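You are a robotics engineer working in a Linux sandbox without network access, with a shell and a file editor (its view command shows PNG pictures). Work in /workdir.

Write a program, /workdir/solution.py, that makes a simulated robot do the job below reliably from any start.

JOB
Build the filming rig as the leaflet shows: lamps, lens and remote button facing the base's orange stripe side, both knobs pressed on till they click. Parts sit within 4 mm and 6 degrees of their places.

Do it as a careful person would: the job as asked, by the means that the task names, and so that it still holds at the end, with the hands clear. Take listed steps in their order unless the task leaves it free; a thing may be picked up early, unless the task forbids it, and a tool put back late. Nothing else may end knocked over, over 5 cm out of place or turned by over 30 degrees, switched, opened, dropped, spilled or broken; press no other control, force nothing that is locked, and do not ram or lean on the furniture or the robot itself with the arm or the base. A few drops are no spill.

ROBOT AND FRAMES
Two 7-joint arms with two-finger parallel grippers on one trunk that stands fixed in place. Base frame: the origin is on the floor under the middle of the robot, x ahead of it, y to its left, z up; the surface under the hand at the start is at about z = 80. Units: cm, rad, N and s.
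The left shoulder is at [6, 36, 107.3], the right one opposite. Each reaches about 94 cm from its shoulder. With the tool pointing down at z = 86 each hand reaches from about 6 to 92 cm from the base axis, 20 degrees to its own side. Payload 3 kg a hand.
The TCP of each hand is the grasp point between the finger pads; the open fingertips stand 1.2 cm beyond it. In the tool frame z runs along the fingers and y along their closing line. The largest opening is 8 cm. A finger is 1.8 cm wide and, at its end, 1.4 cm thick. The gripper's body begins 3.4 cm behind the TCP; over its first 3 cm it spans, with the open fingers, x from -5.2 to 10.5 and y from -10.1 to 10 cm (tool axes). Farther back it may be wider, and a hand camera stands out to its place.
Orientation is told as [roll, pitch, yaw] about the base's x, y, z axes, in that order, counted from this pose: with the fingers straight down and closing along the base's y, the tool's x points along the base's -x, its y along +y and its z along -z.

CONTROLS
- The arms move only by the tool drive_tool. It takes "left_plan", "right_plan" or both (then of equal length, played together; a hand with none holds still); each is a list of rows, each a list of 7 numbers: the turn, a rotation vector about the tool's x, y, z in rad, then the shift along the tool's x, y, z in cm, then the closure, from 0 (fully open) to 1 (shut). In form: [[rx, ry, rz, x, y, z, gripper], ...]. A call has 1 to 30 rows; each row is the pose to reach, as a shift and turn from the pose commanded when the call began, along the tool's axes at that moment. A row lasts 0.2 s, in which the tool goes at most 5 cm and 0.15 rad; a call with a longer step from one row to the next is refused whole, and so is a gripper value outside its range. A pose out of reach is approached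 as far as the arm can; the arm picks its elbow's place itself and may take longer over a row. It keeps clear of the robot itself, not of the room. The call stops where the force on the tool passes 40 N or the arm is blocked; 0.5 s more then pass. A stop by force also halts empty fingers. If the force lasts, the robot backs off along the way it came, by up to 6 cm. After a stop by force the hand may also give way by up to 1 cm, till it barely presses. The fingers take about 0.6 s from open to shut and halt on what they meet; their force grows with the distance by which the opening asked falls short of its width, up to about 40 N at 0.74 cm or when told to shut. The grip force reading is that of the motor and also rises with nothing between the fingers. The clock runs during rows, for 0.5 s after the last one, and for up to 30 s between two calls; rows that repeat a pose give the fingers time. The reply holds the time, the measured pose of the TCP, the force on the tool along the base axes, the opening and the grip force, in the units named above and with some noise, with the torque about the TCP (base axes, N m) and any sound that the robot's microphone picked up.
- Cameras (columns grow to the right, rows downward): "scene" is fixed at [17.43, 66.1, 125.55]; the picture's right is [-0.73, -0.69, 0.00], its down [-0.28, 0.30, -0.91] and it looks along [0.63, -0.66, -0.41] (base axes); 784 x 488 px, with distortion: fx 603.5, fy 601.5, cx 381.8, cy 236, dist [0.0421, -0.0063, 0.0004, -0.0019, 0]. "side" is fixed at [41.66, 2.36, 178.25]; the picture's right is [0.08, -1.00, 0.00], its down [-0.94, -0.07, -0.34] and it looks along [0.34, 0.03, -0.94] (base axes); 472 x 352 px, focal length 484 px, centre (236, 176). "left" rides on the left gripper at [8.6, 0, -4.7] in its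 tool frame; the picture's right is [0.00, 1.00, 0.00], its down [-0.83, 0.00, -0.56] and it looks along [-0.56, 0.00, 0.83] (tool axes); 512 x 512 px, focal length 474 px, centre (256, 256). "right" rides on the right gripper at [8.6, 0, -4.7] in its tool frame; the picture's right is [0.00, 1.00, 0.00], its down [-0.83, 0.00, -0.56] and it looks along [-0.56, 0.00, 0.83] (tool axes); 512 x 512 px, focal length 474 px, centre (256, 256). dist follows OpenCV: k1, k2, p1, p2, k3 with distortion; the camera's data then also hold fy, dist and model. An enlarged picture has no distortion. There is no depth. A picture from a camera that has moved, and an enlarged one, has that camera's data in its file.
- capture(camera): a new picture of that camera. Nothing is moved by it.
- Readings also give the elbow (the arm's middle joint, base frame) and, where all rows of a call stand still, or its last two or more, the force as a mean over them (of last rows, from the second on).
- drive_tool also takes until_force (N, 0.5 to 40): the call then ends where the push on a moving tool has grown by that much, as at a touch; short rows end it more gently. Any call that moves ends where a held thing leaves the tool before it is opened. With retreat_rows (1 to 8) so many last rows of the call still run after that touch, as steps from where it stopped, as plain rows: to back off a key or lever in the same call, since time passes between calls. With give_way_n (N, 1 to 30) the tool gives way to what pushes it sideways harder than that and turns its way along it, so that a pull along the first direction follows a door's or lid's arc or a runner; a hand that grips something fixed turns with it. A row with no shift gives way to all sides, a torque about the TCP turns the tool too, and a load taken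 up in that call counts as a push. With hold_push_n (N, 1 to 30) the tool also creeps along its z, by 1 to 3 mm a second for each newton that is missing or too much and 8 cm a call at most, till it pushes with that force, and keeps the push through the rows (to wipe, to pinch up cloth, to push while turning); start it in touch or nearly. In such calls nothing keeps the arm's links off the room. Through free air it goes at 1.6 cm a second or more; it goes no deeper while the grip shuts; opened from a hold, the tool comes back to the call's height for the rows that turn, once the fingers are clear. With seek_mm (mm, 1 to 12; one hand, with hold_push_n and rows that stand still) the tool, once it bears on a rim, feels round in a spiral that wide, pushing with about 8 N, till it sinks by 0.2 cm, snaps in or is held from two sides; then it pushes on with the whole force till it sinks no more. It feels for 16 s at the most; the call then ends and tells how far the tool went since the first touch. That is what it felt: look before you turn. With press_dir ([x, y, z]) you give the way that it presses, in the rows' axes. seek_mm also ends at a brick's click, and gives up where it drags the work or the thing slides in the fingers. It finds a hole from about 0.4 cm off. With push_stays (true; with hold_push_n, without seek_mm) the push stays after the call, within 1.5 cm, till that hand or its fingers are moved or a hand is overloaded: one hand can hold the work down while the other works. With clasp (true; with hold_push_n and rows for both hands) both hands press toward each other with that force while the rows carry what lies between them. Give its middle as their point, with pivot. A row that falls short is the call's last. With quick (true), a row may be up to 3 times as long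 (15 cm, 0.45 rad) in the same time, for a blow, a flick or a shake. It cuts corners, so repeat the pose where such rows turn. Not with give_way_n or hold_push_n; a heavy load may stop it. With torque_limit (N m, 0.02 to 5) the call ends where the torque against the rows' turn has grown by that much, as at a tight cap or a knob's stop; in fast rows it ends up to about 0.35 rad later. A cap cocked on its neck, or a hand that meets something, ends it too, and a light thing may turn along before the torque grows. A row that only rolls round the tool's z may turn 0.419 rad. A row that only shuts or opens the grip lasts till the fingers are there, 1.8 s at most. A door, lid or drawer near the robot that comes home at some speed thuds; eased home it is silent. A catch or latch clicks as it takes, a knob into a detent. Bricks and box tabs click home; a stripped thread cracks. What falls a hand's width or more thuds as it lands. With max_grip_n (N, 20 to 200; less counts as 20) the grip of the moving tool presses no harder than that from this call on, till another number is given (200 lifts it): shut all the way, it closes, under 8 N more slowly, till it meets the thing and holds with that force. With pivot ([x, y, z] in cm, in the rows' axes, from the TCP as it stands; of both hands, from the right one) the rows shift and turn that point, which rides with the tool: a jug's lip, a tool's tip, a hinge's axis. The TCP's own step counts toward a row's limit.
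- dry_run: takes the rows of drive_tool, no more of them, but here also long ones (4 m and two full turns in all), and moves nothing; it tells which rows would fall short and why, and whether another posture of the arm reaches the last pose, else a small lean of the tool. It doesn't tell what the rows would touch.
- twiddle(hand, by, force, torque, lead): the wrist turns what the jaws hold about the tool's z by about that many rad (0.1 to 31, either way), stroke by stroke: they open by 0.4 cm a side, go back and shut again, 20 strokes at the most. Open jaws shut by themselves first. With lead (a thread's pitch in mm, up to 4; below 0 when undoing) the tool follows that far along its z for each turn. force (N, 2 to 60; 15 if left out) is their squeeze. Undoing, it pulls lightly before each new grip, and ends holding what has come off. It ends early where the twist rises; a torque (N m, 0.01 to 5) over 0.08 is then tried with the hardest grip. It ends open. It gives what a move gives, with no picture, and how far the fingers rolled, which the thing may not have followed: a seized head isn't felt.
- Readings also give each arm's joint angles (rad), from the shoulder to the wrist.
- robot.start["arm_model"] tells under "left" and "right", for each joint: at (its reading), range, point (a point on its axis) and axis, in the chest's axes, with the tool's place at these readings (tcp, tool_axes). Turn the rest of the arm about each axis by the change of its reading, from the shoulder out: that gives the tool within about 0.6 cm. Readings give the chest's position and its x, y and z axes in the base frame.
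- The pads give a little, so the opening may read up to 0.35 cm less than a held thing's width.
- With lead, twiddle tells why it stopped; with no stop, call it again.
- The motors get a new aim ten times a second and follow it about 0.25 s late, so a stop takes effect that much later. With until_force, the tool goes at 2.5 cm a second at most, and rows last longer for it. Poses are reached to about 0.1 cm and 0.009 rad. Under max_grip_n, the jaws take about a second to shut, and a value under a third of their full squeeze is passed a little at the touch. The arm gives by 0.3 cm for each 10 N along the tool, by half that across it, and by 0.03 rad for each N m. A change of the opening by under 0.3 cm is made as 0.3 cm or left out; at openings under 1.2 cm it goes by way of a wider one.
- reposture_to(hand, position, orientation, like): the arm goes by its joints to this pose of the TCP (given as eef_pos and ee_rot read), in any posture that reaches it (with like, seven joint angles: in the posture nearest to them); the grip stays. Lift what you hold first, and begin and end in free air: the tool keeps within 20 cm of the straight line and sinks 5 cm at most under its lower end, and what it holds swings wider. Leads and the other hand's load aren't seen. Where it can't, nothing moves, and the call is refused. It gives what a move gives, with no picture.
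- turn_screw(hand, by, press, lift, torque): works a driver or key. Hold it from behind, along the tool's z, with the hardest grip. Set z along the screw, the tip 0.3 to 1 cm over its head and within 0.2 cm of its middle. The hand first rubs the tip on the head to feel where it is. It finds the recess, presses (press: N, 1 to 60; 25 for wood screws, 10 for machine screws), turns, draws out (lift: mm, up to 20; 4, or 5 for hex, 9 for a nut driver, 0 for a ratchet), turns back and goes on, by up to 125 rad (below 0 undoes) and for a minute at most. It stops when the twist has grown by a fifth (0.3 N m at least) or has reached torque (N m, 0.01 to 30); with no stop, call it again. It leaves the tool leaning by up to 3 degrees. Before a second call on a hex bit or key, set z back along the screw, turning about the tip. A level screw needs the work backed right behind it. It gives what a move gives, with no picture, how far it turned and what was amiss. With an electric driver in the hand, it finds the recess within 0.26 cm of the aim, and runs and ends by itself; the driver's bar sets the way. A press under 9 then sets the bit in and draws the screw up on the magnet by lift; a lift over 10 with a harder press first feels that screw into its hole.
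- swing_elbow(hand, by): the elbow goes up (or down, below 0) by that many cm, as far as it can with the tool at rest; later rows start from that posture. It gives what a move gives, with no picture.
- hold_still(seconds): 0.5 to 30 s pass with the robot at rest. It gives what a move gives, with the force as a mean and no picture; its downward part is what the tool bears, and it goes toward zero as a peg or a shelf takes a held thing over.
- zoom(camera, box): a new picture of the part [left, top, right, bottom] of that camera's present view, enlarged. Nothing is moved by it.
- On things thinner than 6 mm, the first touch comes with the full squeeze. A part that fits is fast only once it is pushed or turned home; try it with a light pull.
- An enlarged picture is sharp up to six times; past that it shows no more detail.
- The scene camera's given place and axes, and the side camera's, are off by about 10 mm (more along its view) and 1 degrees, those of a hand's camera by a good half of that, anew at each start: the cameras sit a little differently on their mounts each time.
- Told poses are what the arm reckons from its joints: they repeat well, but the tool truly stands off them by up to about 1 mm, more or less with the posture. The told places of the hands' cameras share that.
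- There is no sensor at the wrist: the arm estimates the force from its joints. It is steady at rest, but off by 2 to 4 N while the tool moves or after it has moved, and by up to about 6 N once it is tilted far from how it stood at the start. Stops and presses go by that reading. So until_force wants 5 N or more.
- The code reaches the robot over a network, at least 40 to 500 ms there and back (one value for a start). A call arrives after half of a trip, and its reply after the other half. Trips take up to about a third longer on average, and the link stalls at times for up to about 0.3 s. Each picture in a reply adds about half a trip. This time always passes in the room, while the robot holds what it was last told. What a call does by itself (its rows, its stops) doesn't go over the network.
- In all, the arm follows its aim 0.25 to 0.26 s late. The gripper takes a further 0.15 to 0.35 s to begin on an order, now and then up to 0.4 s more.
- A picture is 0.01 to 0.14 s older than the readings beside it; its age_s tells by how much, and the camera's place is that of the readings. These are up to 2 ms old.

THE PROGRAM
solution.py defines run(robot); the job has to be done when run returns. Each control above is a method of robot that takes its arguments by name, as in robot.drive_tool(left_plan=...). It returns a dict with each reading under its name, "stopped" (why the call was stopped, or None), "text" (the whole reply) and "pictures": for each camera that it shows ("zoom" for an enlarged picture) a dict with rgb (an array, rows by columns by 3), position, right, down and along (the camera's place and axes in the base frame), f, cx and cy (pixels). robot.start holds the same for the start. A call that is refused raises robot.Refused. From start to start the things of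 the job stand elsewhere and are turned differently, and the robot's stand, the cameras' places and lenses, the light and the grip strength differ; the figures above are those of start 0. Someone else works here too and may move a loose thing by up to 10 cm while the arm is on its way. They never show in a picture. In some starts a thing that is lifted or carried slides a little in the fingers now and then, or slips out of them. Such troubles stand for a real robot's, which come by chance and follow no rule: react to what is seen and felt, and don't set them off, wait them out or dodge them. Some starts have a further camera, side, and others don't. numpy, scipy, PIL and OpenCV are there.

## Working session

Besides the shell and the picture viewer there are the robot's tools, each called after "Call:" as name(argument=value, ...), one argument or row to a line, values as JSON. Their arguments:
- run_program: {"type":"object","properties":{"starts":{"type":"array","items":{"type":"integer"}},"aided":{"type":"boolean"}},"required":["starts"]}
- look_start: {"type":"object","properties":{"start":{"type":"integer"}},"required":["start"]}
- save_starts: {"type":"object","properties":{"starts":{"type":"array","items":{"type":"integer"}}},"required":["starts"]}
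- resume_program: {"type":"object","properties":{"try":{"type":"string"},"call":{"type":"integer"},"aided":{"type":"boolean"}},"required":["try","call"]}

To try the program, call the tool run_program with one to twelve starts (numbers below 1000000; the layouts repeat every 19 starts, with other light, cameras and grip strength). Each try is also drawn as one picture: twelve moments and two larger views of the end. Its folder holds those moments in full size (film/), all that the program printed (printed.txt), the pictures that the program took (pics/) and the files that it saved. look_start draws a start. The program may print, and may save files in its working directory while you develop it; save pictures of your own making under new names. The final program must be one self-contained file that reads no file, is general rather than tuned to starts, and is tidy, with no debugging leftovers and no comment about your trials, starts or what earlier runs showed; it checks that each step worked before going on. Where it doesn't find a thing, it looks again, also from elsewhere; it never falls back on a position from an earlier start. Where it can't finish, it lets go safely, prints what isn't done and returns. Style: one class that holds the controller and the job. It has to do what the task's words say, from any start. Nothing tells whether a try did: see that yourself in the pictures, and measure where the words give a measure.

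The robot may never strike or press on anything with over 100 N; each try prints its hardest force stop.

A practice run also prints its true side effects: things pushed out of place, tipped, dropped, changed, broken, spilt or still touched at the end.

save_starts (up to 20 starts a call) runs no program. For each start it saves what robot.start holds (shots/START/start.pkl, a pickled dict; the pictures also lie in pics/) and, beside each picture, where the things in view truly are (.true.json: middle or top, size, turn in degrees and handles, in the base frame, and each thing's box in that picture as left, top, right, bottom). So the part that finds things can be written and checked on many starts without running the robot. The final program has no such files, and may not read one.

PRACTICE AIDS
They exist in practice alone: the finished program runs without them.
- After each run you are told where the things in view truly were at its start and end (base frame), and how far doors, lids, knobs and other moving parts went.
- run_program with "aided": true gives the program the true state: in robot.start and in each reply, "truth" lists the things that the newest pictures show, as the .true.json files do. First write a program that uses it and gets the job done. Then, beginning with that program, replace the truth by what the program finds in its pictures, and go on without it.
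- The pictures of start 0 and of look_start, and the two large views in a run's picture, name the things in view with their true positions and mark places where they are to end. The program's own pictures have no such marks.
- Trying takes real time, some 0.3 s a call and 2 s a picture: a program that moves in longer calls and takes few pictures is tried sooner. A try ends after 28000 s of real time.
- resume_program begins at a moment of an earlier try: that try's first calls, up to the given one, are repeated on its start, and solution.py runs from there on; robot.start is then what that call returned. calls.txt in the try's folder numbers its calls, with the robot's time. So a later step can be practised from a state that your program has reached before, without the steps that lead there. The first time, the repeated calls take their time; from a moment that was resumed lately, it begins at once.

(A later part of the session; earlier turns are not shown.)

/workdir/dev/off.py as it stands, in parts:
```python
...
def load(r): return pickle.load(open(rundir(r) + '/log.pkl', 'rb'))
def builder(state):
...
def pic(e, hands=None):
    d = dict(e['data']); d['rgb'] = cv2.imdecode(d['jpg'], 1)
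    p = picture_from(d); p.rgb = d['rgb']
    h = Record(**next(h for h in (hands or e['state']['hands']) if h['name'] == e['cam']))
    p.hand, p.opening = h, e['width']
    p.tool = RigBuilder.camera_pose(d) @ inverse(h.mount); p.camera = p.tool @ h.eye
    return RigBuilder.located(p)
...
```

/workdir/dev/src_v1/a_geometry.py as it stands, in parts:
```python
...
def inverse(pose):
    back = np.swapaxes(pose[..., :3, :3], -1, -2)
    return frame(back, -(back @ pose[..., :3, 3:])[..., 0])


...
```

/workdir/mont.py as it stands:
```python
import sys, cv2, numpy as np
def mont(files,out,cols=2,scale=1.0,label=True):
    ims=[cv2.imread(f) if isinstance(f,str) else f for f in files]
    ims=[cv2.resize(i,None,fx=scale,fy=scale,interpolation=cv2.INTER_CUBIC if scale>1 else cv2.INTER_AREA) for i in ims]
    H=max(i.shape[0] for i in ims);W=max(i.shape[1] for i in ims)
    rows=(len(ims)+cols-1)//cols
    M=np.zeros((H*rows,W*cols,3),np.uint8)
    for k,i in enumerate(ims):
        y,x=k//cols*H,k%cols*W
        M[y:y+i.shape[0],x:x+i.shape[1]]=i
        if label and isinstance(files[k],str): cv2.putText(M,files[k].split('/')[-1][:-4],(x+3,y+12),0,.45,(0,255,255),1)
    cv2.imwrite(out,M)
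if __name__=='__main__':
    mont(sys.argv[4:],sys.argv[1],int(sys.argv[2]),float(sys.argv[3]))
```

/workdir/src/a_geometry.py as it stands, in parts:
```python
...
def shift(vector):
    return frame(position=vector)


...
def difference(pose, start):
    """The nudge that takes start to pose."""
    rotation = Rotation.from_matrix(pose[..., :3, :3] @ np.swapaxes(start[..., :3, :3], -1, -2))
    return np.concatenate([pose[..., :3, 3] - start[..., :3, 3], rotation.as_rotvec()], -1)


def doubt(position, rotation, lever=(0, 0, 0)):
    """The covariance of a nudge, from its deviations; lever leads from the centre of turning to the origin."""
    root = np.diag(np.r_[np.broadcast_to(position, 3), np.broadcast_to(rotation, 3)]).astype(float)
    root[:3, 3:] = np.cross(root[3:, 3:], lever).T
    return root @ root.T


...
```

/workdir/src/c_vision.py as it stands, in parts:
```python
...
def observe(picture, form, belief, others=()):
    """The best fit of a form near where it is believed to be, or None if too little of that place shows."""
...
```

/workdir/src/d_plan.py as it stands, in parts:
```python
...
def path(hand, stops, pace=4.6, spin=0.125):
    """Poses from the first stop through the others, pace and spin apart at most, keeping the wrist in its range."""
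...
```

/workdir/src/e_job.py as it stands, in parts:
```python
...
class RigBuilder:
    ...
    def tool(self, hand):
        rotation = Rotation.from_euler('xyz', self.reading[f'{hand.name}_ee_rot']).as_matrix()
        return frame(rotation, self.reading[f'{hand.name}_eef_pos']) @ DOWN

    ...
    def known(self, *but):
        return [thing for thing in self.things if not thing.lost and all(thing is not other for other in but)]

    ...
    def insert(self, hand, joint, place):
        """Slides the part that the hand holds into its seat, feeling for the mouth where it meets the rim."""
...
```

View /tmp/a.png

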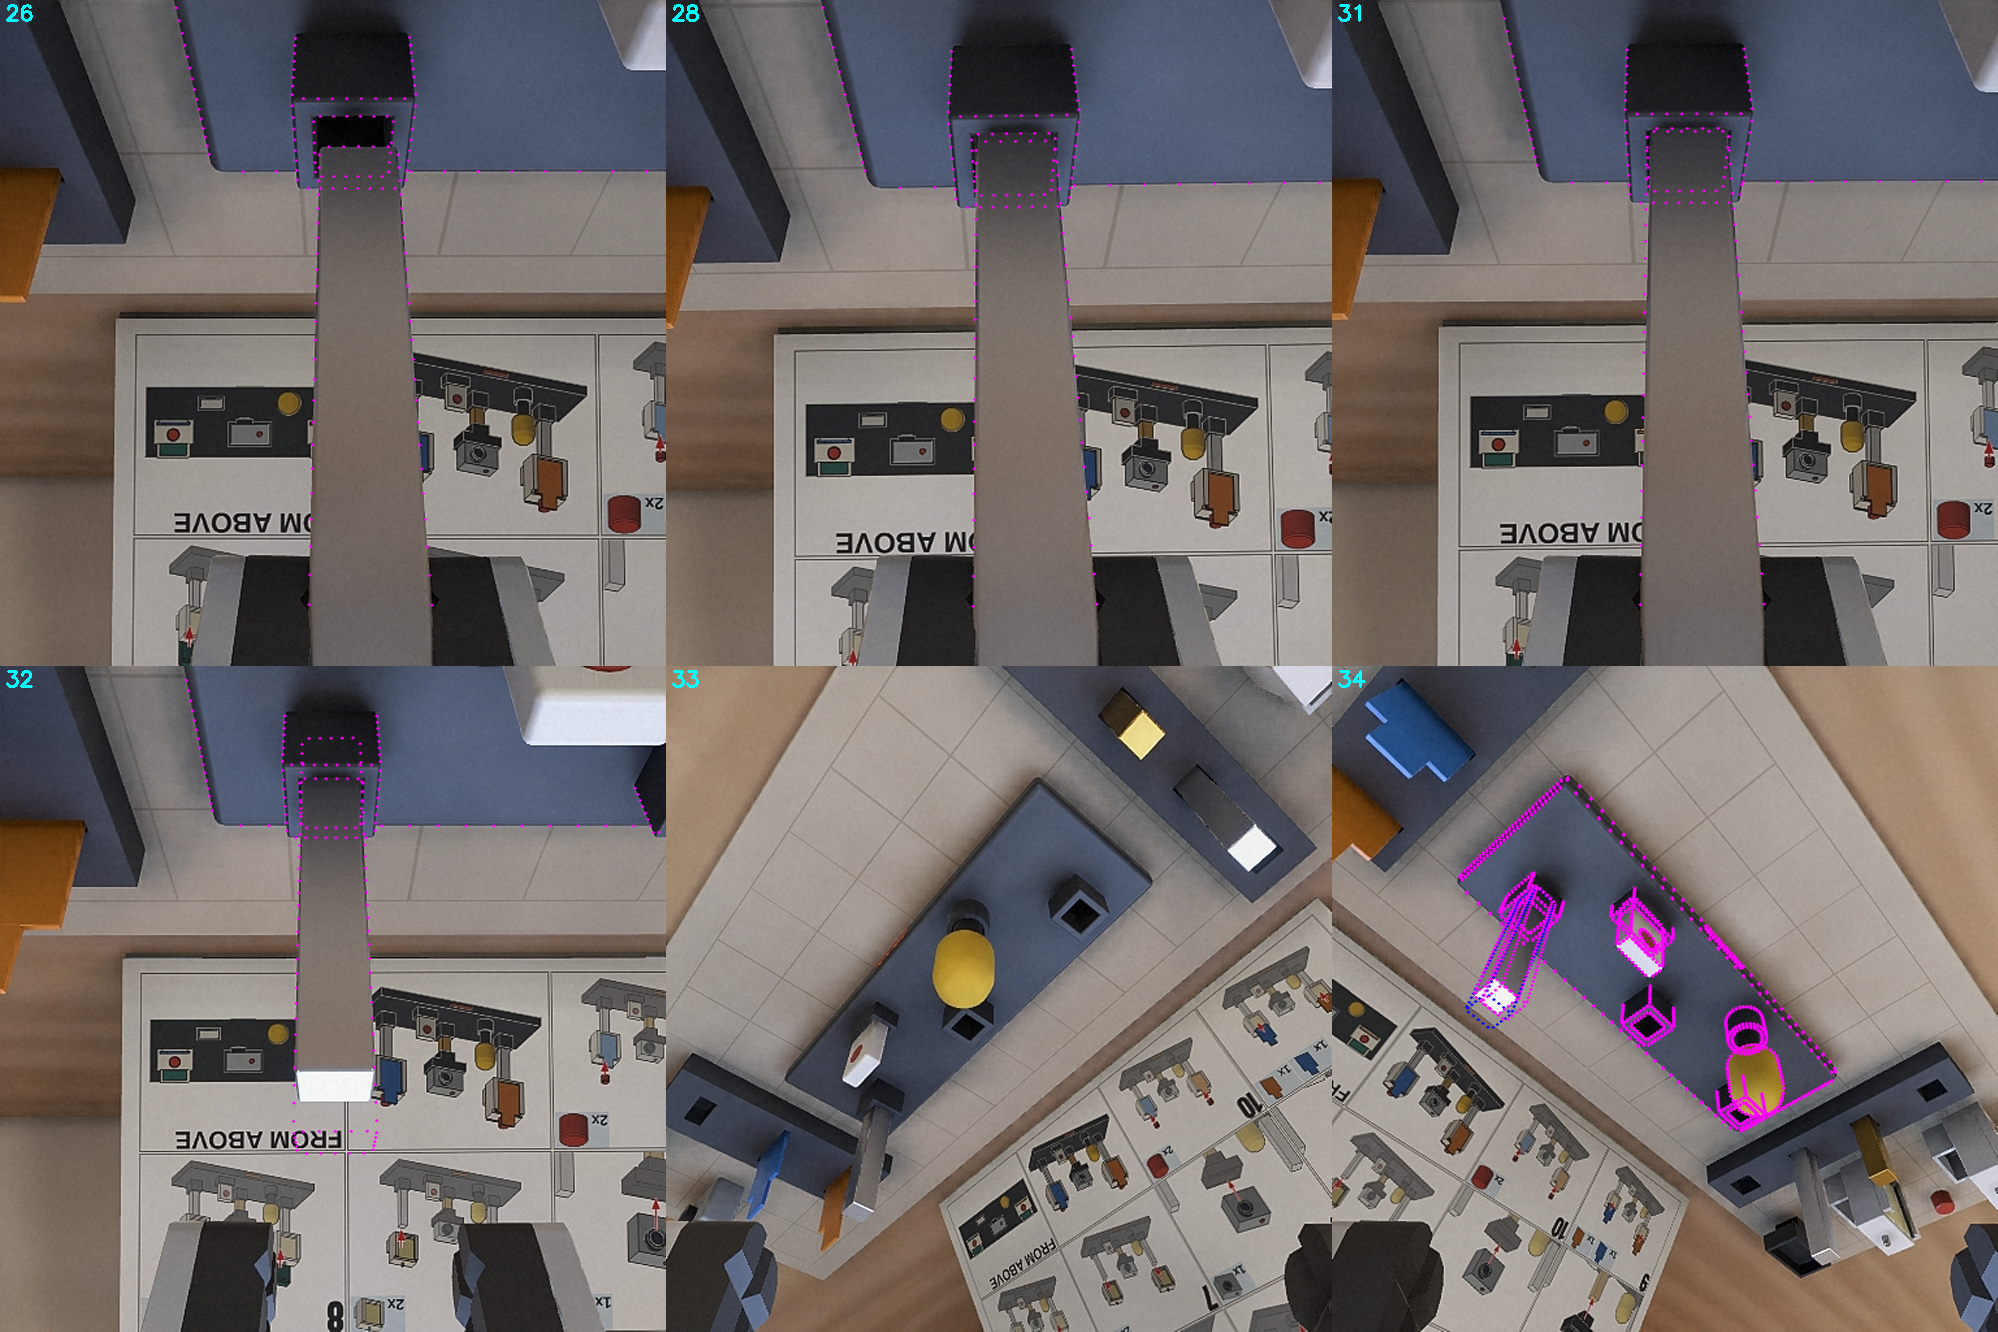

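```bash
cd /workdir && cat > /tmp/t1.py <<'E'
import sys; sys.path.insert(0,'/workdir/dev')
from off import *
L=load('014_start0')
for i in (25,26,27,28,29,30,31):
    e=L['log'][i]; p=pic(e,L['end']['hands']); b=builder(e['state'])
    h=next(h for h in b.hands if h.name==e['cam']); part=h.load
    grip0=builder(L['log'][25]['state']).hands[0].grip
    axes=np.kron(np.eye(2),p.tool[:3,:3])
    out=[]
    for dz in (0,-.3,-.6,-.9,-1.2):
        g=grip0@shift(dz*Z)
        pose=p.tool@g
        cov=axes@doubt((0.02,0.04,0.02),(0.015,0.1,0.015),g[:3,3]-np.r_[0,0,0])@axes.T
        f=observe(p,part.form,Record(pose=pose,cov=cov),b.known(part))
        gg=inverse(inverse(p.tool)@f.pose)
        out.append(f'{dz}: q{f.quality:.2f} e{f.evidence:.1f} h{gg[2,3]:.2f} r{np.degrees(difference(f.pose,pose)[4]):.1f}')
    print(i,' | '.join(out))
E
OMP_NUM_THREADS=1 python3 /tmp/t1.py
```

```text
25 0: q0.88 e32.0 h9.30 r-1.5 | -0.3: q0.88 e33.0 h9.61 r-3.2 | -0.6: q0.78 e27.9 h9.93 r-4.8 | -0.9: q0.74 e26.7 h10.26 r-6.2 | -1.2: q0.75 e27.4 h10.50 r0.9
26 0: q0.92 e33.2 h9.30 r-1.5 | -0.3: q0.85 e30.7 h9.60 r-0.2 | -0.6: q0.82 e30.2 h9.90 r0.3 | -0.9: q0.82 e31.4 h10.20 r-1.2 | -1.2: q0.81 e26.8 h10.50 r-0.1
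27 0: q0.89 e30.9 h9.30 r-0.0 | -0.3: q0.86 e28.0 h9.60 r-0.5 | -0.6: q0.89 e29.4 h9.90 r-0.5 | -0.9: q0.93 e31.2 h10.20 r-0.4 | -1.2: q0.92 e29.9 h10.50 r-0.5
28 0: q0.88 e30.8 h9.30 r-0.5 | -0.3: q0.95 e30.8 h9.61 r-2.1 | -0.6: q0.92 e30.3 h9.90 r0.7 | -0.9: q0.90 e29.8 h10.20 r0.7 | -1.2: q0.88 e27.8 h10.50 r0.8
29 0: q0.87 e29.8 h9.31 r3.1 | -0.3: q0.94 e35.0 h9.60 r1.3 | -0.6: q0.94 e36.1 h9.90 r-0.2 | -0.9: q0.81 e30.1 h10.20 r1.5 | -1.2: q0.83 e31.0 h10.50 r0.1
30 0: q0.89 e31.3 h9.32 r4.0 | -0.3: q0.91 e33.5 h9.60 r1.4 | -0.6: q0.92 e32.1 h9.90 r1.2 | -0.9: q0.89 e30.7 h10.20 r1.1 | -1.2: q0.91 e30.3 h10.50 r1.1
31 0: q0.87 e30.2 h9.31 r1.6 | -0.3: q0.90 e33.0 h9.60 r-0.0 | -0.6: q0.94 e31.8 h9.90 r0.5 | -0.9: q0.88 e30.0 h10.20 r0.5 | -1.2: q0.83 e26.5 h10.50 r0.6
```

```bash
cd /workdir && grep -n "out of reach" runs/014_start4/trace.txt | head -3 | cut -c1-400; n=$(grep -n "out of reach" runs/014_start4/trace.txt | head -1 | cut -d: -f1); sed -n "$((n-14)),$((n+30))p" runs/014_start4/trace.txt | cut -c1-330
```

```text
411:[ 463.2 c238] drive r 15  [74.33, 3.1, 109.51] F [-0.3, -0.8, 2.1] w 0.21  right hand out of reach, approached as far as the arm can: row 10 (row 10: joint 1 at its end (1 is at the shoulder); short by 3.7 cm and 0.0 rad)
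414:[ 466.5 c239] drive r 5 {'until_force': 20} [74.39, 3.02, 109.91] F [0.2, 0.7, 1.2] w 0.21  right hand out of reach, approached as far as the arm can: row 2 (row 2: joint 1 at its end (1 is at the shoulder); short by 0.4 cm and 0.0 rad)
477:[ 531.4 c274] drive r 10  [72.54, -8.03, 109.52] F [0.0, -0.6, 1.9] w 0.21  right hand out of reach, approached as far as the arm can: row 7 (row 7: joint 1 at its end (1 is at the shoulder); short by 2.1 cm and 0.0 rad)
[ 446.9 c229]   obs lamp q0.69 s1.00 d[-0.01 -0.02  0.01] [-0.   0.7 -0.1] sd[0.02 0.01 0.04]
[ 446.9 c229]   obs lamp q0.69 s1.00 d[-0.02 -0.02  0.03] [-0.   0.7 -0.1] sd[0.03 0.01 0.05]
[ 446.9 c229]   obs battery q0.77 s0.22 d[ 0.    0.02 -0.01] [-0.6  0.2 -0.3] sd[0.07 0.06 0.11]
[ 446.9 c229] DONE left battery [0.07 0.04 0.03] [-0.3 -0.8 -0.1] abs [76.38 15.94 93.92] [-0.3 -0.  -0.5]
[ 446.9 c230] drive l 11  [40.03, 45.05, 114.01] F [-0.6, 2.2, -1.5] w 4.96 
[ 453.1 c231] PLAN orange filter right cost 5.1 w0.3  [ 0.  -0.8  7.9] [34.  1.] 91 8.6 -> [34.  1.] 89 2.3 cpu 1.1
[ 453.1 c232] drive r 17  [77.27, -21.35, 94.49] F [-0.8, -0.4, 1.7] w 1.64 
[ 457.4 c233] picture 63
[ 457.4 c233]   obs orange filter q0.86 s0.73 d[-0.29  0.01  0.04] [ 0.2  2.9 -1.8] sd[0.02 0.18 0.06]
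[ 457.4 c234] drive r 2  [77.39, -18.88, 90.79] F [0.4, 0.2, 1.1] w 1.64 
[ 459.2 c235] drive r 6 {'until_force': 10} [77.23, -17.42, 88.7] F [-0.5, -0.9, 1.5] w 1.64 
[ 461.1 c236] drive r 1  [77.25, -17.46, 88.75] F [-0.2, -0.1, 1.7] w 0.22 
[ 462.2 c237] drive r 2  [77.43, -17.55, 91.18] F [0.4, -0.4, 1.8] w 0.22 
[ 463.2 c237] < take True
[ 463.2 c238] drive r 15  [74.33, 3.1, 109.51] F [-0.3, -0.8, 2.1] w 0.21  right hand out of reach, approached as far as the arm can: row 10 (row 10: joint 1 at its end (1 is at the shoulder); short by 3.7 cm and 0.0 rad)
[ 466.5 c238] EXC in insert RuntimeError('the right hand was stopped on its way')
[ 466.5 c238] EXC in advance RuntimeError('the right hand was stopped on its way')
[ 466.5 c239] drive r 5 {'until_force': 20} [74.39, 3.02, 109.91] F [0.2, 0.7, 1.2] w 0.21  right hand out of reach, approached as far as the arm can: row 2 (row 2: joint 1 at its end (1 is at the shoulder); short by 0.4 cm and 0.0 rad)
[ 467.7 c239] < recover 
[ 467.7 c240] dry right hand would fall short: row 4, 5 (row 4: joint 1 at its end (1 is at the shoulder); short by 12.3 cm and 0.017 rad; another posture of the arm reaches the last pose)
[ 467.7 c241] PLAN orange filter right cost 7.1 w0.3 STATION blue filter [-0.  -0.8  7.9] [34.  1.] 89 4.0 -> [34.  0.] 89 11.1 cpu 0.7
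[ 467.7 c242] drive r 5  [72.77, -6.79, 109.57] F [-0.3, -0.3, -0.3] w 0.21 
[ 470.6 c243] picture 64
[ 470.6 c243]   obs orange filter q0.94 s0.82 d[0.04 0.17 0.  ] [ 0.9 -0.2  0.1] sd[0.01 0.09 0.03]
[ 470.6 c243]   obs base q0.69 s0.13 d[ 0.04 -0.06 -0.09] [-0. -0. -0.] sd[0.02 0.06 0.05]
[ 470.6 c243]   obs lamp q0.73 s0.36 d[ 0.1  -0.04 -0.09] [ 0.2  0.4 -0.2] sd[0.03 0.04 0.04]
[ 470.6 c244] drive r 4  [72.86, -6.93, 106.05] F [-0.2, 0.2, 0.1] w 0.21 
[ 473.2 c245] picture 65
[ 473.2 c245]   obs orange filter q0.95 s0.82 d[-0.    0.04  0.  ] [0.2 0.  0.1] sd[0.01 0.1  0.03]
[ 473.2 c245]   obs lamp q0.83 s0.52 d[ 0.04 -0.02 -0.02] [-0.1 -0.1  0.2] sd[0.02 0.05 0.03]
[ 473.2 c246] drive r 29 {'until_force': 8} [72.8, -6.94, 99.22] F [-0.7, -0.5, 2.2] w 0.21 stopped in row 29 (right hand): the force on the tool changed by as mu
[ 480.7 c246] < insert True
[ 480.7 c247] drive r 1  [72.8, -6.94, 99.21] F [-0.6, -0.5, 1.3] w 1.51 
[ 482.0 c248] drive r 6  [72.76, -10.77, 104.98] F [-0.2, -0.9, 0.2] w 1.51 
[ 483.9 c249] picture 66
[ 483.9 c249]   obs base q0.61 s0.23 d[ 0.06 -0.05 -0.1 ] [-0.  -0.  -0.1] sd[0.01 0.05 0.04]
[ 483.9 c249]   obs base q0.65 s0.22 d[ 0.08 -0.16 -0.03] [-0.  -0.  -0.2] sd[0.02 0.08 0.06]
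[ 483.9 c249]   obs lamp q0.80 s0.82 d[-0.09  0.05  0.07] [-0.2  0.1  0.1] sd[0.02 0.04 0.03]
[ 483.9 c249]   obs orange filter q0.74 s0.46 d[-0.06  0.   -0.06] [-0.3  0.9  0.7] sd[0.05 0.08 0.06]
[ 483.9 c250] drive r 15  [39.82, -44.75, 114.21] F [0.2, 0.3, 0.9] w 1.51 
[ 489.4 c251] PLAN orange filter left cost 2.8 w2.4  [0.  0.  7.5] [ 0. -5.] 0 2.2 -> [-0. -6.] 0 12.0 cpu 0.6
[ 489.4 c252] drive l 16  [72.39, -6.03, 105.54] F [0.1, 0.2, 0.2] w 3.66 
[ 494.3 c253] picture 67
[ 494.3 c253]   obs orange filter q0.83 s0.60 d[ 0.11 -0.39  0.01] [-2.4 -0.2 -1.7] sd[0.05 0.03 0.09]
[ 494.3 c254] drive l 2  [72.73, -5.97, 101.23] F [1.2, 1.2, -0.6] w 3.66 
```

```bash
cd /workdir && for s in 3 13 14; do echo == $s; grep -nE "EXC in [^a]|EXC in advance.*(seem|cling)" runs/014_start$s/trace.txt | cut -c1-200 | head -12; done; echo == 2;  grep -nE "EXC in [^a]|EXC in advance.*(seem|cling)" runs/014_start2/trace.txt | cut -c1-200 | head -5
```

```text
== 3
320:[ 378.0 c182] EXC in advance RuntimeError('the lamp does not seem to be in its seat')
377:[ 420.9 c203] EXC in insert RuntimeError('the lamp or the left post is not where it was')
620:[ 689.7 c330] EXC in press_knob RuntimeError('the left hand was stopped on its way')
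679:[ 732.1 c346] EXC in stand RuntimeError('the right hand was stopped on its way')
680:[ 732.1 c346] EXC in set_down RuntimeError('the right hand was stopped on its way')
681:[ 732.1 c346] EXC in insert RuntimeError('the right hand was stopped on its way')
692:[ 741.6 c351] EXC in stand RuntimeError('the right hand was stopped on its way')
693:[ 741.6 c351] EXC in set_down RuntimeError('the right hand was stopped on its way')
694:[ 741.6 c351] EXC in insert RuntimeError('the right hand was stopped on its way')
700:[ 748.5 c354] EXC in stand RuntimeError('the right hand was stopped on its way')
711:[ 760.5 c359] EXC in stand RuntimeError('the right hand was stopped on its way')
712:[ 760.5 c359] EXC in set_down RuntimeError('the right hand was stopped on its way')
== 13
213:[ 235.3 c128] EXC in insert RuntimeError('the cradle slipped out of the fingers')
402:[ 396.7 c239] EXC in advance RuntimeError('the lamp does not seem to be in its seat')
682:[ 667.3 c387] EXC in press_knob RuntimeError('the left hand was stopped on its way')
741:[ 703.3 c403] EXC in stand RuntimeError('the right hand was stopped on its way')
742:[ 703.3 c403] EXC in set_down RuntimeError('the right hand was stopped on its way')
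743:[ 703.3 c403] EXC in insert RuntimeError('the right hand was stopped on its way')
769:[ 718.3 c414] EXC in insert RuntimeError('the knob or the right lamp is not where it was')
846:[ 884.6 c452] EXC in find_again LookupError('the lamp is not to be found')
== 14
320:[ 348.0 c181] EXC in advance RuntimeError('the lamp does not seem to be in its seat')
386:[ 444.6 c210] EXC in insert RuntimeError('the lamp does not go into its seat')
422:[ 517.8 c229] EXC in insert RuntimeError('the lamp does not go into its seat')
539:[ 640.9 c298] EXC in stand RuntimeError('the battery slipped out of the fingers')
703:[ 815.2 c384] EXC in press_knob RuntimeError('the left hand was stopped on its way')
763:[ 862.8 c400] EXC in stand RuntimeError('the right hand was stopped on its way')
764:[ 862.8 c400] EXC in set_down RuntimeError('the right hand was stopped on its way')
765:[ 862.8 c400] EXC in insert RuntimeError('the right hand was stopped on its way')
776:[ 872.0 c405] EXC in stand RuntimeError('the right hand was stopped on its way')
777:[ 872.0 c405] EXC in set_down RuntimeError('the right hand was stopped on its way')
778:[ 872.0 c405] EXC in insert RuntimeError('the right hand was stopped on its way')
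784:[ 877.8 c408] EXC in stand RuntimeError('the right hand was stopped on its way')
== 2
401:[ 514.5 c244] EXC in insert RuntimeError('the battery does not go into its seat')
513:[ 691.0 c316] EXC in insert RuntimeError('the right hand was stopped on its way')
519:[ 694.6 c319] EXC in insert RuntimeError('the right hand was stopped on its way')
536:[ 707.2 c328] EXC in plan RuntimeError('no grasp brings the orange filter to its place')
540:[ 713.5 c330] EXC in inspect RuntimeError('the right hand was stopped on its way')
```

```bash
cd /workdir && sed -n 296,380p runs/014_start3/trace.txt | cut -c1-210
```

```text
[ 359.6 c173] drive l 1  [57.33, 34.01, 85.48] F [1.2, 0.3, 1.2] w 5.59 
[ 361.3 c174] drive l 2  [57.3, 34.02, 87.94] F [-0.2, 0.2, -0.1] w 5.59 
[ 362.6 c174] < take True
[ 362.6 c175] drive l 12  [68.94, 16.01, 102.59] F [0.4, -0.9, -0.3] w 5.59 
[ 365.9 c176] picture 49
[ 365.9 c176]   obs lamp q0.71 s0.80 d[-0.02  0.    0.05] [-0.  -0.2  0.2] sd[0.03 0.01 0.02]
[ 365.9 c176]   obs base q0.85 s0.25 d[-0.02  0.    0.  ] [ 0.  -0.  -0.1] sd[0.02 0.02 0.04]
[ 365.9 c176]   obs long post q0.75 s0.73 d[ 0.01 -0.   -0.01] [ 0.   0.4 -0.1] sd[0.08 0.03 0.1 ]
[ 365.9 c177] drive l 4  [69.15, 15.89, 99.09] F [1.0, 0.0, 0.7] w 5.59 
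[ 368.9 c178] picture 50
[ 368.9 c178]   obs lamp q0.69 s0.80 d[-0.    0.    0.01] [-0.  -0.   0.1] sd[0.03 0.01 0.02]
[ 368.9 c178]   obs lamp q0.69 s0.80 d[-0.01  0.    0.01] [-0.  -0.   0.1] sd[0.04 0.01 0.03]
[ 368.9 c178]   obs lamp q0.69 s0.80 d[-0.01  0.    0.01] [-0.  -0.   0.1] sd[0.04 0.01 0.03]
[ 368.9 c178]   obs long post q0.81 s0.51 d[-0.    0.01  0.01] [ 0. -0. -0.] sd[0.08 0.03 0.1 ]
[ 368.9 c179] drive l 14 {'until_force': 8} [69.25, 15.87, 95.89] F [-0.6, 0.3, -0.1] w 5.59 stopped in row 14 (left hand): the force on the tool changed by as muc
[ 374.5 c179] < insert True
[ 374.5 c180] drive l 1  [69.2, 15.9, 95.89] F [-0.6, -0.2, -0.5] w 6.78 
[ 375.9 c181] drive l 6  [69.22, 15.85, 102.82] F [0.7, -0.2, 1.3] w 6.78 
[ 378.0 c182] picture 51
[ 378.0 c182]   obs base q0.82 s0.21 d[ 0.   -0.02  0.01] [-0. -0. -0.] sd[0.02 0.02 0.04]
[ 378.0 c182]   obs long post q0.46 s0.22 d[ 0.01  0.04 -0.  ] [-0.4  0.  -0.1] sd[0.09 0.04 0.11]
[ 378.0 c182]   obs long post q0.67 s0.91 d[-0.41  0.5  -0.13] [  2.2 -14.5  -0.2] sd[0.06 0.02 0.22]
[ 378.0 c182]   obs lamp q0.69 s0.97 d[-0.03  0.05 -0.  ] [-0.3  0.1 -0.3] sd[0.03 0.01 0.05]
[ 378.0 c182]   obs lamp q0.69 s0.97 d[-0.04  0.05  0.01] [-0.3  0.1 -0.3] sd[0.03 0.01 0.05]
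[ 378.0 c182] EXC in advance RuntimeError('the lamp does not seem to be in its seat')
[ 378.0 c183] drive l 9 {'until_force': 20} [69.21, 15.89, 106.85] F [0.6, 0.4, 0.1] w 6.78 
[ 382.6 c184] drive l 9  [59.15, 19.42, 113.74] F [0.6, 0.2, 0.7] w 7.99 
[ 385.3 c185] picture 52
[ 385.3 c186] drive l 16  [59.48, -9.6, 113.87] F [-0.5, 0.2, 0.7] w 7.99 
[ 390.2 c187] picture 53
[ 390.2 c187]   obs base q0.70 s0.62 d[ 0.03 -0.05 -0.07] [-0.  0.  0.] sd[0.02 0.02 0.04]
[ 390.2 c187]   obs base q0.66 s0.65 d[-0.02  0.09 -0.02] [0. 0. 0.] sd[0.02 0.02 0.04]
[ 390.2 c187]   obs base q0.66 s0.66 d[-0.02  0.1  -0.03] [0.  0.  0.1] sd[0.02 0.03 0.05]
[ 390.2 c187]   obs remote q0.79 s0.75 d[-0.   -0.05  0.06] [ 0.2  0.5 -0.8] sd[0.05 0.08 0.08]
[ 390.2 c187]   obs remote q0.84 s0.75 d[-0.02  0.04  0.03] [-0.2 -0.4  1. ] sd[0.05 0.07 0.09]
[ 390.2 c187]   obs windshield q0.99 s1.00 d[ 0.03 -0.11  0.11] [ 1.   0.7 -0. ] sd[0.04 0.05 0.08]
[ 390.2 c187]   obs windshield q0.96 s1.00 d[-0.08  0.01  0.03] [-0.4 -0.3  0. ] sd[0.04 0.07 0.07]
[ 390.2 c187]   obs cradle q0.74 s0.49 d[ 0.03 -0.1   0.05] [0.1 0.1 0.5] sd[0.04 0.06 0.08]
[ 390.2 c187]   obs cradle q0.65 s0.57 d[-0.04  0.09  0.01] [-0.2 -0.7 -0.7] sd[0.04 0.06 0.08]
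[ 390.2 c187]   obs cradle q0.66 s0.52 d[ 0.03  0.2  -0.09] [ 0.5 -0.9 -0.5] sd[0.11 0.15 0.22]
[ 390.2 c187]   obs camera q0.79 s0.81 d[ 0.03 -0.05  0.05] [0.7 0.7 0.9] sd[0.05 0.06 0.07]
[ 390.2 c187]   obs camera q0.81 s0.83 d[-0.03  0.05 -0.02] [-1.  -0.3 -0.9] sd[0.05 0.06 0.07]
[ 390.2 c187]   obs lamp q0.57 s1.00 d[ 0.01 -0.02  0.07] [-0.2  0.1  0. ] sd[0.03 0.07 0.05]
[ 390.2 c187]   obs lamp q0.57 s1.00 d[-0.01  0.04  0.11] [-0.2  0.1  0. ] sd[0.06 0.12 0.09]
[ 390.2 c187]   obs lamp q0.53 s1.00 d[-0.05 -0.04 -0.  ] [-0.  -0.2 -0.1] sd[0.04 0.03 0.06]
[ 390.2 c187]   obs lamp q0.54 s1.00 d[-0.08 -0.06  0.05] [-0.1 -0.3 -0.1] sd[0.06 0.04 0.1 ]
[ 390.2 c187]   obs lamp q0.50 s0.97 d[ 0.02 -0.07  0.07] [0.3 0.  0. ] sd[0.04 0.03 0.06]
[ 390.2 c187]   obs lamp q0.50 s0.97 d[ 0.01 -0.06  0.1 ] [ 0.2 -0.   0. ] sd[0.07 0.05 0.1 ]
[ 390.2 c187]   obs lamp q0.57 s0.94 d[-0.09  0.    0.02] [ 0.1 -0.2  0. ] sd[0.03 0.07 0.05]
[ 390.2 c187]   obs lamp q0.57 s0.94 d[-0.14 -0.1   0.09] [ 0.  -0.2 -0. ] sd[0.06 0.12 0.09]
[ 390.2 c187] INSPECTED open ['left lamp', 'right battery', 'left battery'] lost []
[ 390.2 c187] < recover 
[ 390.2 c188] PLAN left lamp left cost 0.6 w5.6  [0. 0. 5.] [ 0. 15.] 0 8.1 -> [2. 1.] 0 16.8 cpu 0.3
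[ 390.2 c189] drive l 10  [70.91, 15.9, 102.69] F [0.8, -0.7, 0.8] w 6.89 
[ 398.3 c190] picture 54
[ 398.3 c190]   obs lamp q0.71 s0.98 d[0.06 0.03 0.  ] [-0.3  0.1 -0.1] sd[0.02 0.01 0.05]
[ 398.3 c191] drive l 2  [69.73, 15.94, 98.36] F [0.3, -0.5, 0.9] w 6.89 
[ 400.5 c192] drive l 6 {'until_force': 10} [69.14, 15.92, 95.87] F [0.6, -0.3, 0.2] w 6.89 
[ 402.7 c193] drive l 1  [69.14, 15.92, 95.89] F [0.6, -0.2, 0.2] w 5.59 
[ 404.7 c194] drive l 2  [69.1, 15.92, 98.41] F [0.0, -0.6, -0.7] w 5.59 
[ 405.9 c194] < take True
[ 405.9 c195] drive l 5  [63.64, 15.77, 101.79] F [-0.5, -1.7, -0.3] w 5.59 
[ 407.9 c196] picture 55
[ 407.9 c196]   obs lamp q0.66 s0.82 d[0.04 0.03 0.03] [ 0.3 -0.2  0.1] sd[0.03 0.01 0.03]
[ 407.9 c196]   obs lamp q0.65 s0.82 d[0.04 0.03 0.03] [ 0.3 -0.2  0.1] sd[0.04 0.01 0.03]
[ 407.9 c196]   obs lamp q0.65 s0.82 d[0.04 0.03 0.03] [ 0.3 -0.2  0.1] sd[0.04 0.01 0.03]
[ 407.9 c196]   obs base q0.84 s0.35 d[ 0.01 -0.01  0.04] [0. 0. 0.] sd[0.02 0.01 0.04]
[ 407.9 c196]   obs long post q0.33 s0.77 d[0.   0.02 0.  ] [-0.1  0.  -0.4] sd[0.08 0.03 0.21]
[ 407.9 c196]   obs long post q0.43 s0.84 d[-0.16  0.06 -0.08] [ 1.1 -2.9 -0.2] sd[0.24 0.05 0.25]
[ 407.9 c197] drive l 9  [55.9, 4.93, 88.9] F [-0.2, 0.1, 0.1] w 5.59 
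[ 412.4 c198] picture 56
[ 412.4 c198]   obs lamp q0.71 s0.82 d[0. 0. 0.] [-0.  -0.1  0. ] sd[0.03 0.01 0.03]
[ 412.4 c199] drive l 1  [55.94, 4.88, 87.4] F [-0.6, -0.6, 0.0] w 5.59 
[ 414.4 c200] drive l 8 {'until_force': 6} [55.98, 4.92, 85.98] F [0.7, 0.7, 1.0] w 5.59 stopped in row 7 (left hand): the force on the tool changed by as much
[ 416.8 c201] drive l 1  [55.98, 4.92, 85.98] F [0.6, 0.5, 1.2] w 6.78 
[ 418.8 c202] drive l 6  [56.09, 4.63, 92.96] F [-0.7, -0.8, 0.3] w 6.78 
[ 420.9 c203] picture 57
[ 420.9 c203]   obs lamp q0.40 s1.00 d[0.09 0.11 0.07] [-0.4  7.4  2.2] sd[0.04 0.02 0.06]
[ 420.9 c203]   obs lamp q0.65 s1.00 d[ 0.11  0.06 -0.63] [-2.4 14.5  0.2] sd[0.04 0.01 0.05]
[ 420.9 c203] < stand 
[ 420.9 c203] < set_down 
[ 420.9 c203] EXC in insert RuntimeError('the lamp or the left post is not where it was')
[ 420.9 c203] EXC in advance RuntimeError('the lamp or the left post is not where it was')
[ 420.9 c204] drive l 9 {'until_force': 20} [56.19, 4.54, 97.0] F [1.1, -2.1, -1.6] w 6.78 
[ 424.7 c205] drive l 10  [59.25, 19.36, 113.68] F [0.3, -0.1, 0.3] w 7.99 
```

```bash
cd /workdir && sed -n 380,403p runs/014_start13/trace.txt | cut -c1-210; echo; sed -n 298,322p runs/014_start14/trace.txt | cut -c1-210;  sed -n 345,386p runs/014_start14/trace.txt | cut -c1-210
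```

```text
[ 383.1 c231] drive l 2  [77.37, 34.02, 87.98] F [0.3, -1.4, -1.4] w 5.58 
[ 384.0 c231] < take True
[ 384.0 c232] drive l 11  [79.07, 15.93, 102.71] F [0.7, -1.8, -0.7] w 5.58 
[ 386.9 c233] picture 57
[ 386.9 c233]   obs lamp q0.70 s0.82 d[-0.05 -0.02  0.08] [-0.2  0.1  0. ] sd[0.04 0.01 0.03]
[ 386.9 c233]   obs base q0.72 s0.28 d[0.02 0.03 0.01] [ 0. -0. -0.] sd[0.02 0.01 0.04]
[ 386.9 c233]   obs long post q0.68 s0.79 d[ 0.02  0.07 -0.03] [ 0.  -0.  -0.3] sd[0.07 0.04 0.08]
[ 386.9 c233]   obs long post q0.70 s0.77 d[-0.01  0.11 -0.09] [ 0.3  0.4 -0.9] sd[0.23 0.05 0.18]
[ 386.9 c234] drive l 4  [79.16, 16.0, 99.14] F [0.5, -0.1, -1.0] w 5.58 
[ 389.4 c235] picture 58
[ 389.4 c235]   obs lamp q0.72 s0.82 d[-0.01  0.    0.01] [0. 0. 0.] sd[0.04 0.01 0.03]
[ 389.4 c235]   obs long post q0.66 s0.54 d[-0.01 -0.01  0.  ] [0. 0. 0.] sd[0.08 0.03 0.09]
[ 389.4 c236] drive l 14 {'until_force': 8} [79.21, 15.98, 95.93] F [0.8, -1.1, 0.3] w 5.58 stopped in row 14 (left hand): the force on the tool changed by as muc
[ 393.8 c236] < insert True
[ 393.8 c237] drive l 1  [79.15, 15.96, 95.93] F [0.7, -2.2, 0.9] w 6.77 
[ 394.9 c238] drive l 6  [79.13, 15.88, 102.92] F [1.9, 0.4, -1.1] w 6.77 
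[ 396.7 c239] picture 59
[ 396.7 c239]   obs base q0.74 s0.25 d[-0.01 -0.01 -0.01] [-0. -0. -0.] sd[0.02 0.02 0.04]
[ 396.7 c239]   obs long post q0.45 s0.22 d[ 0.01 -0.03 -0.  ] [0.4 0.  0.1] sd[0.09 0.05 0.1 ]
[ 396.7 c239]   obs long post q0.61 s0.91 d[-0.88  0.25 -0.21] [  1.7 -12.8  -0. ] sd[0.06 0.04 0.2 ]
[ 396.7 c239]   obs lamp q0.68 s0.97 d[-0.03 -0.01  0.01] [-0.2  0.3 -0.2] sd[0.03 0.01 0.05]
[ 396.7 c239]   obs lamp q0.67 s0.97 d[-0.04 -0.01  0.02] [-0.2  0.3 -0.2] sd[0.04 0.01 0.05]
[ 396.7 c239] EXC in advance RuntimeError('the lamp does not seem to be in its seat')
[ 396.7 c240] drive l 9 {'until_force': 20} [79.14, 15.88, 106.86] F [1.4, -1.0, -0.5] w 6.77 

[ 334.1 c173] < take True
[ 334.1 c174] drive l 11  [74.02, 10.91, 102.65] F [-0.5, -2.5, -2.5] w 5.59 
[ 337.1 c175] picture 49
[ 337.1 c175]   obs lamp q0.69 s0.81 d[-0.03 -0.02 -0.03] [-0.2 -0.4 -0. ] sd[0.03 0.01 0.03]
[ 337.1 c175]   obs lamp q0.68 s0.81 d[-0.03 -0.02 -0.03] [-0.2 -0.4 -0. ] sd[0.04 0.01 0.03]
[ 337.1 c175]   obs lamp q0.68 s0.81 d[-0.03 -0.02 -0.02] [-0.2 -0.4 -0. ] sd[0.04 0.01 0.03]
[ 337.1 c175]   obs base q0.86 s0.26 d[0.01 0.02 0.  ] [ 0.  -0.  -0.1] sd[0.02 0.02 0.04]
[ 337.1 c175]   obs long post q0.73 s0.70 d[-0.    0.    0.02] [ 0.   0.3 -0.1] sd[0.08 0.03 0.1 ]
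[ 337.1 c176] drive l 4  [74.21, 10.98, 99.15] F [-0.5, -0.7, -1.3] w 5.59 
[ 340.2 c177] picture 50
[ 340.2 c177]   obs lamp q0.70 s0.81 d[-0.01 -0.    0.  ] [-0.   0.1  0. ] sd[0.03 0.01 0.03]
[ 340.2 c177]   obs long post q0.80 s0.50 d[-0.01 -0.04  0.  ] [-0. -0. -0.] sd[0.08 0.03 0.11]
[ 340.2 c178] drive l 14 {'until_force': 8} [74.24, 10.91, 95.98] F [-0.5, -1.1, 0.7] w 5.59 stopped in row 14 (left hand): the force on the tool changed by as muc
[ 344.8 c178] < insert True
[ 344.8 c179] drive l 1  [74.18, 10.98, 95.95] F [1.2, -1.6, 0.1] w 6.77 
[ 346.1 c180] drive l 6  [74.23, 10.92, 102.97] F [-0.2, -0.9, -1.7] w 6.77 
[ 348.0 c181] picture 51
[ 348.0 c181]   obs base q0.73 s0.22 d[ 0.03 -0.04  0.01] [ 0.  0. -0.] sd[0.02 0.02 0.04]
[ 348.0 c181]   obs long post q0.46 s0.21 d[-0.01  0.06 -0.  ] [-0.6  0.  -0.1] sd[0.09 0.04 0.12]
[ 348.0 c181]   obs long post q0.56 s0.91 d[-0.55  0.19 -0.13] [ -0.4 -13.8   0.6] sd[0.07 0.1  0.18]
[ 348.0 c181]   obs lamp q0.66 s0.97 d[-0.03 -0.01 -0.02] [-0.3 -0.   0. ] sd[0.03 0.01 0.05]
[ 348.0 c181]   obs lamp q0.66 s0.97 d[-0.04 -0.01 -0.01] [-0.3  0.   0. ] sd[0.03 0.01 0.05]
[ 348.0 c181] EXC in advance RuntimeError('the lamp does not seem to be in its seat')
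[ 348.0 c182] drive l 9 {'until_force': 20} [74.31, 10.9, 106.94] F [0.5, -2.2, -1.1] w 6.77 
[ 352.3 c183] drive l 9  [64.05, 13.86, 113.53] F [-1.0, -2.9, 0.6] w 7.99 
[ 359.3 c186] INSPECTED open ['left lamp', 'right battery', 'left battery'] lost []
[ 359.3 c186] < recover 
[ 359.3 c187] PLAN left lamp left cost 1.1 w5.6  [0. 0. 5.] [ 0. 15.] -1 1.9 -> [-0.  2.] 0 10.7 cpu 0.3
[ 359.3 c188] drive l 11  [74.06, 11.56, 102.66] F [-1.0, -1.4, -0.6] w 6.88 
[ 367.0 c189] picture 54
[ 367.0 c189]   obs lamp q0.67 s0.98 d[-0.01  0.01  0.08] [-0.2  0.4  0.2] sd[0.03 0.01 0.06]
[ 367.0 c189]   obs lamp q0.67 s0.98 d[-0.01  0.01  0.09] [-0.2  0.4  0.2] sd[0.03 0.01 0.06]
[ 367.0 c190] drive l 2  [74.76, 10.98, 98.34] F [-0.5, 0.2, 0.3] w 6.88 
[ 369.2 c191] drive l 6 {'until_force': 10} [74.07, 10.96, 95.91] F [-0.3, -1.8, -0.5] w 6.88 
[ 371.1 c192] drive l 1  [74.06, 10.96, 95.91] F [-0.3, -1.8, -0.4] w 5.59 
[ 372.4 c193] drive l 2  [74.06, 10.95, 98.36] F [-0.4, 0.8, -2.9] w 5.59 
[ 373.6 c193] < take True
[ 373.6 c194] drive l 4  [68.68, 11.17, 101.81] F [0.4, -1.7, -1.5] w 5.59 
[ 375.3 c195] picture 55
[ 375.3 c195]   obs lamp q0.70 s0.83 d[0.07 0.01 0.03] [ 0.  -0.2  0.3] sd[0.03 0.01 0.03]
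[ 375.3 c195]   obs base q0.86 s0.37 d[ 0.03 -0.01  0.08] [ 0. -0.  0.] sd[0.02 0.02 0.04]
[ 375.3 c195]   obs long post q0.39 s0.77 d[0.1  0.28 0.09] [ 1.3 -0.6 -2.3] sd[0.07 0.03 0.16]
[ 375.3 c195]   obs long post q0.36 s0.71 d[-0.14  0.34 -0.07] [ 1.7 -2.5 -0.8] sd[0.24 0.04 0.26]
[ 375.3 c196] drive l 4  [69.44, 11.29, 98.49] F [0.0, -1.2, -0.6] w 5.59 
[ 377.9 c197] picture 56
[ 377.9 c197]   obs lamp q0.71 s0.83 d[ 0. -0. -0.] [-0.   0.   0.1] sd[0.03 0.01 0.03]
[ 377.9 c197]   obs long post q0.33 s0.56 d[ 0.01  0.01 -0.01] [ 0.1 -0.  -0. ] sd[0.08 0.02 0.17]
[ 377.9 c198] drive l 14 {'until_force': 8} [69.8, 11.2, 97.33] F [-2.2, -1.3, 0.2] w 5.59 stopped in row 8 (left hand): the force on the tool changed by as much
[ 381.1 c199] drive l 2 {'hold_push_n': 10, 'seek_mm': 3, 'press_dir': [-0.2553743234662188, 0.004789429040428184, 0.9668303968554366]} [69.92, 10.96, 97.29] F [-2.2, -0.6, 5.2] w 5.59  the left tool went since
[ 398.2 c200] drive l 2  [69.57, 11.03, 98.11] F [-1.3, -1.5, -4.0] w 5.59 
[ 399.3 c201] drive l 3  [69.42, 11.35, 98.12] F [-1.5, -2.6, -2.2] w 5.59 
[ 400.6 c202] picture 57
[ 400.6 c202]   obs lamp q0.66 s0.83 d[ 0.03 -0.    0.  ] [-0.  -0.4 -0. ] sd[0.03 0.01 0.03]
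[ 400.6 c202]   obs lamp q0.68 s0.83 d[ 0.06 -0.01 -0.04] [-0.1 -0.7 -0.1] sd[0.04 0.01 0.03]
[ 400.6 c202]   obs lamp q0.68 s0.83 d[ 0.06 -0.01 -0.04] [-0.1 -0.7 -0.1] sd[0.04 0.01 0.03]
[ 400.6 c202]   obs long post q0.29 s0.51 d[ 0.01  0.01 -0.  ] [ 0. -0. -0.] sd[0.08 0.02 0.17]
[ 400.6 c203] drive l 14 {'until_force': 8} [69.79, 11.21, 97.33] F [-1.9, -1.1, 0.5] w 5.59 stopped in row 7 (left hand): the force on the tool changed by as much
[ 403.8 c204] drive l 2 {'hold_push_n': 10, 'seek_mm': 4, 'press_dir': [-0.2656843926641469, 0.0005057118803479855, 0.9640599295428578]} [69.87, 11.11, 97.24] F [-3.0, -1.7, 6.5] w 5.59  the left tool went sinc
[ 421.1 c205] drive l 2  [69.51, 11.18, 98.06] F [0.3, -1.2, -2.2] w 5.59 
[ 422.2 c206] drive l 3  [69.32, 11.33, 98.02] F [0.6, -1.8, -3.1] w 5.59 
[ 423.5 c207] picture 58
[ 423.5 c207]   obs lamp q0.71 s0.83 d[ 0.03 -0.01  0.  ] [-0.  -0.4 -0.2] sd[0.03 0.01 0.03]
[ 423.5 c207]   obs long post q0.30 s0.49 d[ 0.    0.01 -0.  ] [ 0. -0. -0.] sd[0.08 0.02 0.17]
[ 423.5 c208] drive l 14 {'until_force': 8} [69.65, 11.27, 97.34] F [-0.3, -1.1, 0.2] w 5.59 stopped in row 6 (left hand): the force on the tool changed by as much
[ 426.2 c209] drive l 2 {'hold_push_n': 10, 'seek_mm': 6, 'press_dir': [-0.27542376352176734, -0.0025594115453288135, 0.9613195097885251]} [70.25, 11.61, 97.33] F [-4.8, -0.5, 4.9] w 5.59  the left tool went si
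[ 443.5 c210] drive l 2  [70.02, 11.61, 98.26] F [-0.8, -1.7, -3.1] w 5.59 
[ 444.6 c210] EXC in insert RuntimeError('the lamp does not go into its seat')
```

```bash
cd /workdir && python3 dev/off.py 014_start3 "51 55 56 57 58 59" /tmp/a.png 1.2 3; sed -n 380,420p runs/014_start3/trace.txt | grep -v obs | cut -c1-200
```

```text
[ 424.7 c205] drive l 10  [59.25, 19.36, 113.68] F [0.3, -0.1, 0.3] w 7.99 
[ 427.6 c206] picture 58
[ 427.6 c207] drive l 16  [59.39, -9.57, 113.69] F [1.7, 0.5, 0.4] w 7.99 
[ 432.5 c208] picture 59
[ 432.5 c208] INSPECTED open ['left lamp', 'right battery', 'left battery'] lost []
[ 432.5 c208] < recover 
[ 432.5 c209] PLAN left lamp left cost 1.0 w5.6  [0. 0. 5.] [  0. -15.] 0 24.9 -> [  0. -14.] -1 18.6 cpu 0.3
[ 432.5 c210] drive l 10  [55.55, 5.16, 92.33] F [1.0, 0.0, 1.7] w 6.89 
[ 440.5 c211] picture 60
[ 440.5 c212] drive l 2  [56.79, 5.08, 87.95] F [0.8, -0.5, 1.9] w 6.89 
[ 443.0 c213] drive l 6 {'until_force': 10} [57.36, 5.13, 85.48] F [1.2, -0.1, 1.0] w 6.89 
[ 445.1 c214] drive l 1  [57.41, 5.15, 85.47] F [1.3, -0.2, 1.0] w 5.59 
[ 446.9 c215] drive l 2  [57.39, 5.17, 87.96] F [1.2, -0.2, -0.2] w 5.59 
[ 448.2 c215] < take True
[ 448.2 c216] drive l 11  [69.26, 15.83, 102.49] F [-0.1, 0.2, -0.5] w 5.59 
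[ 451.4 c217] picture 61
```

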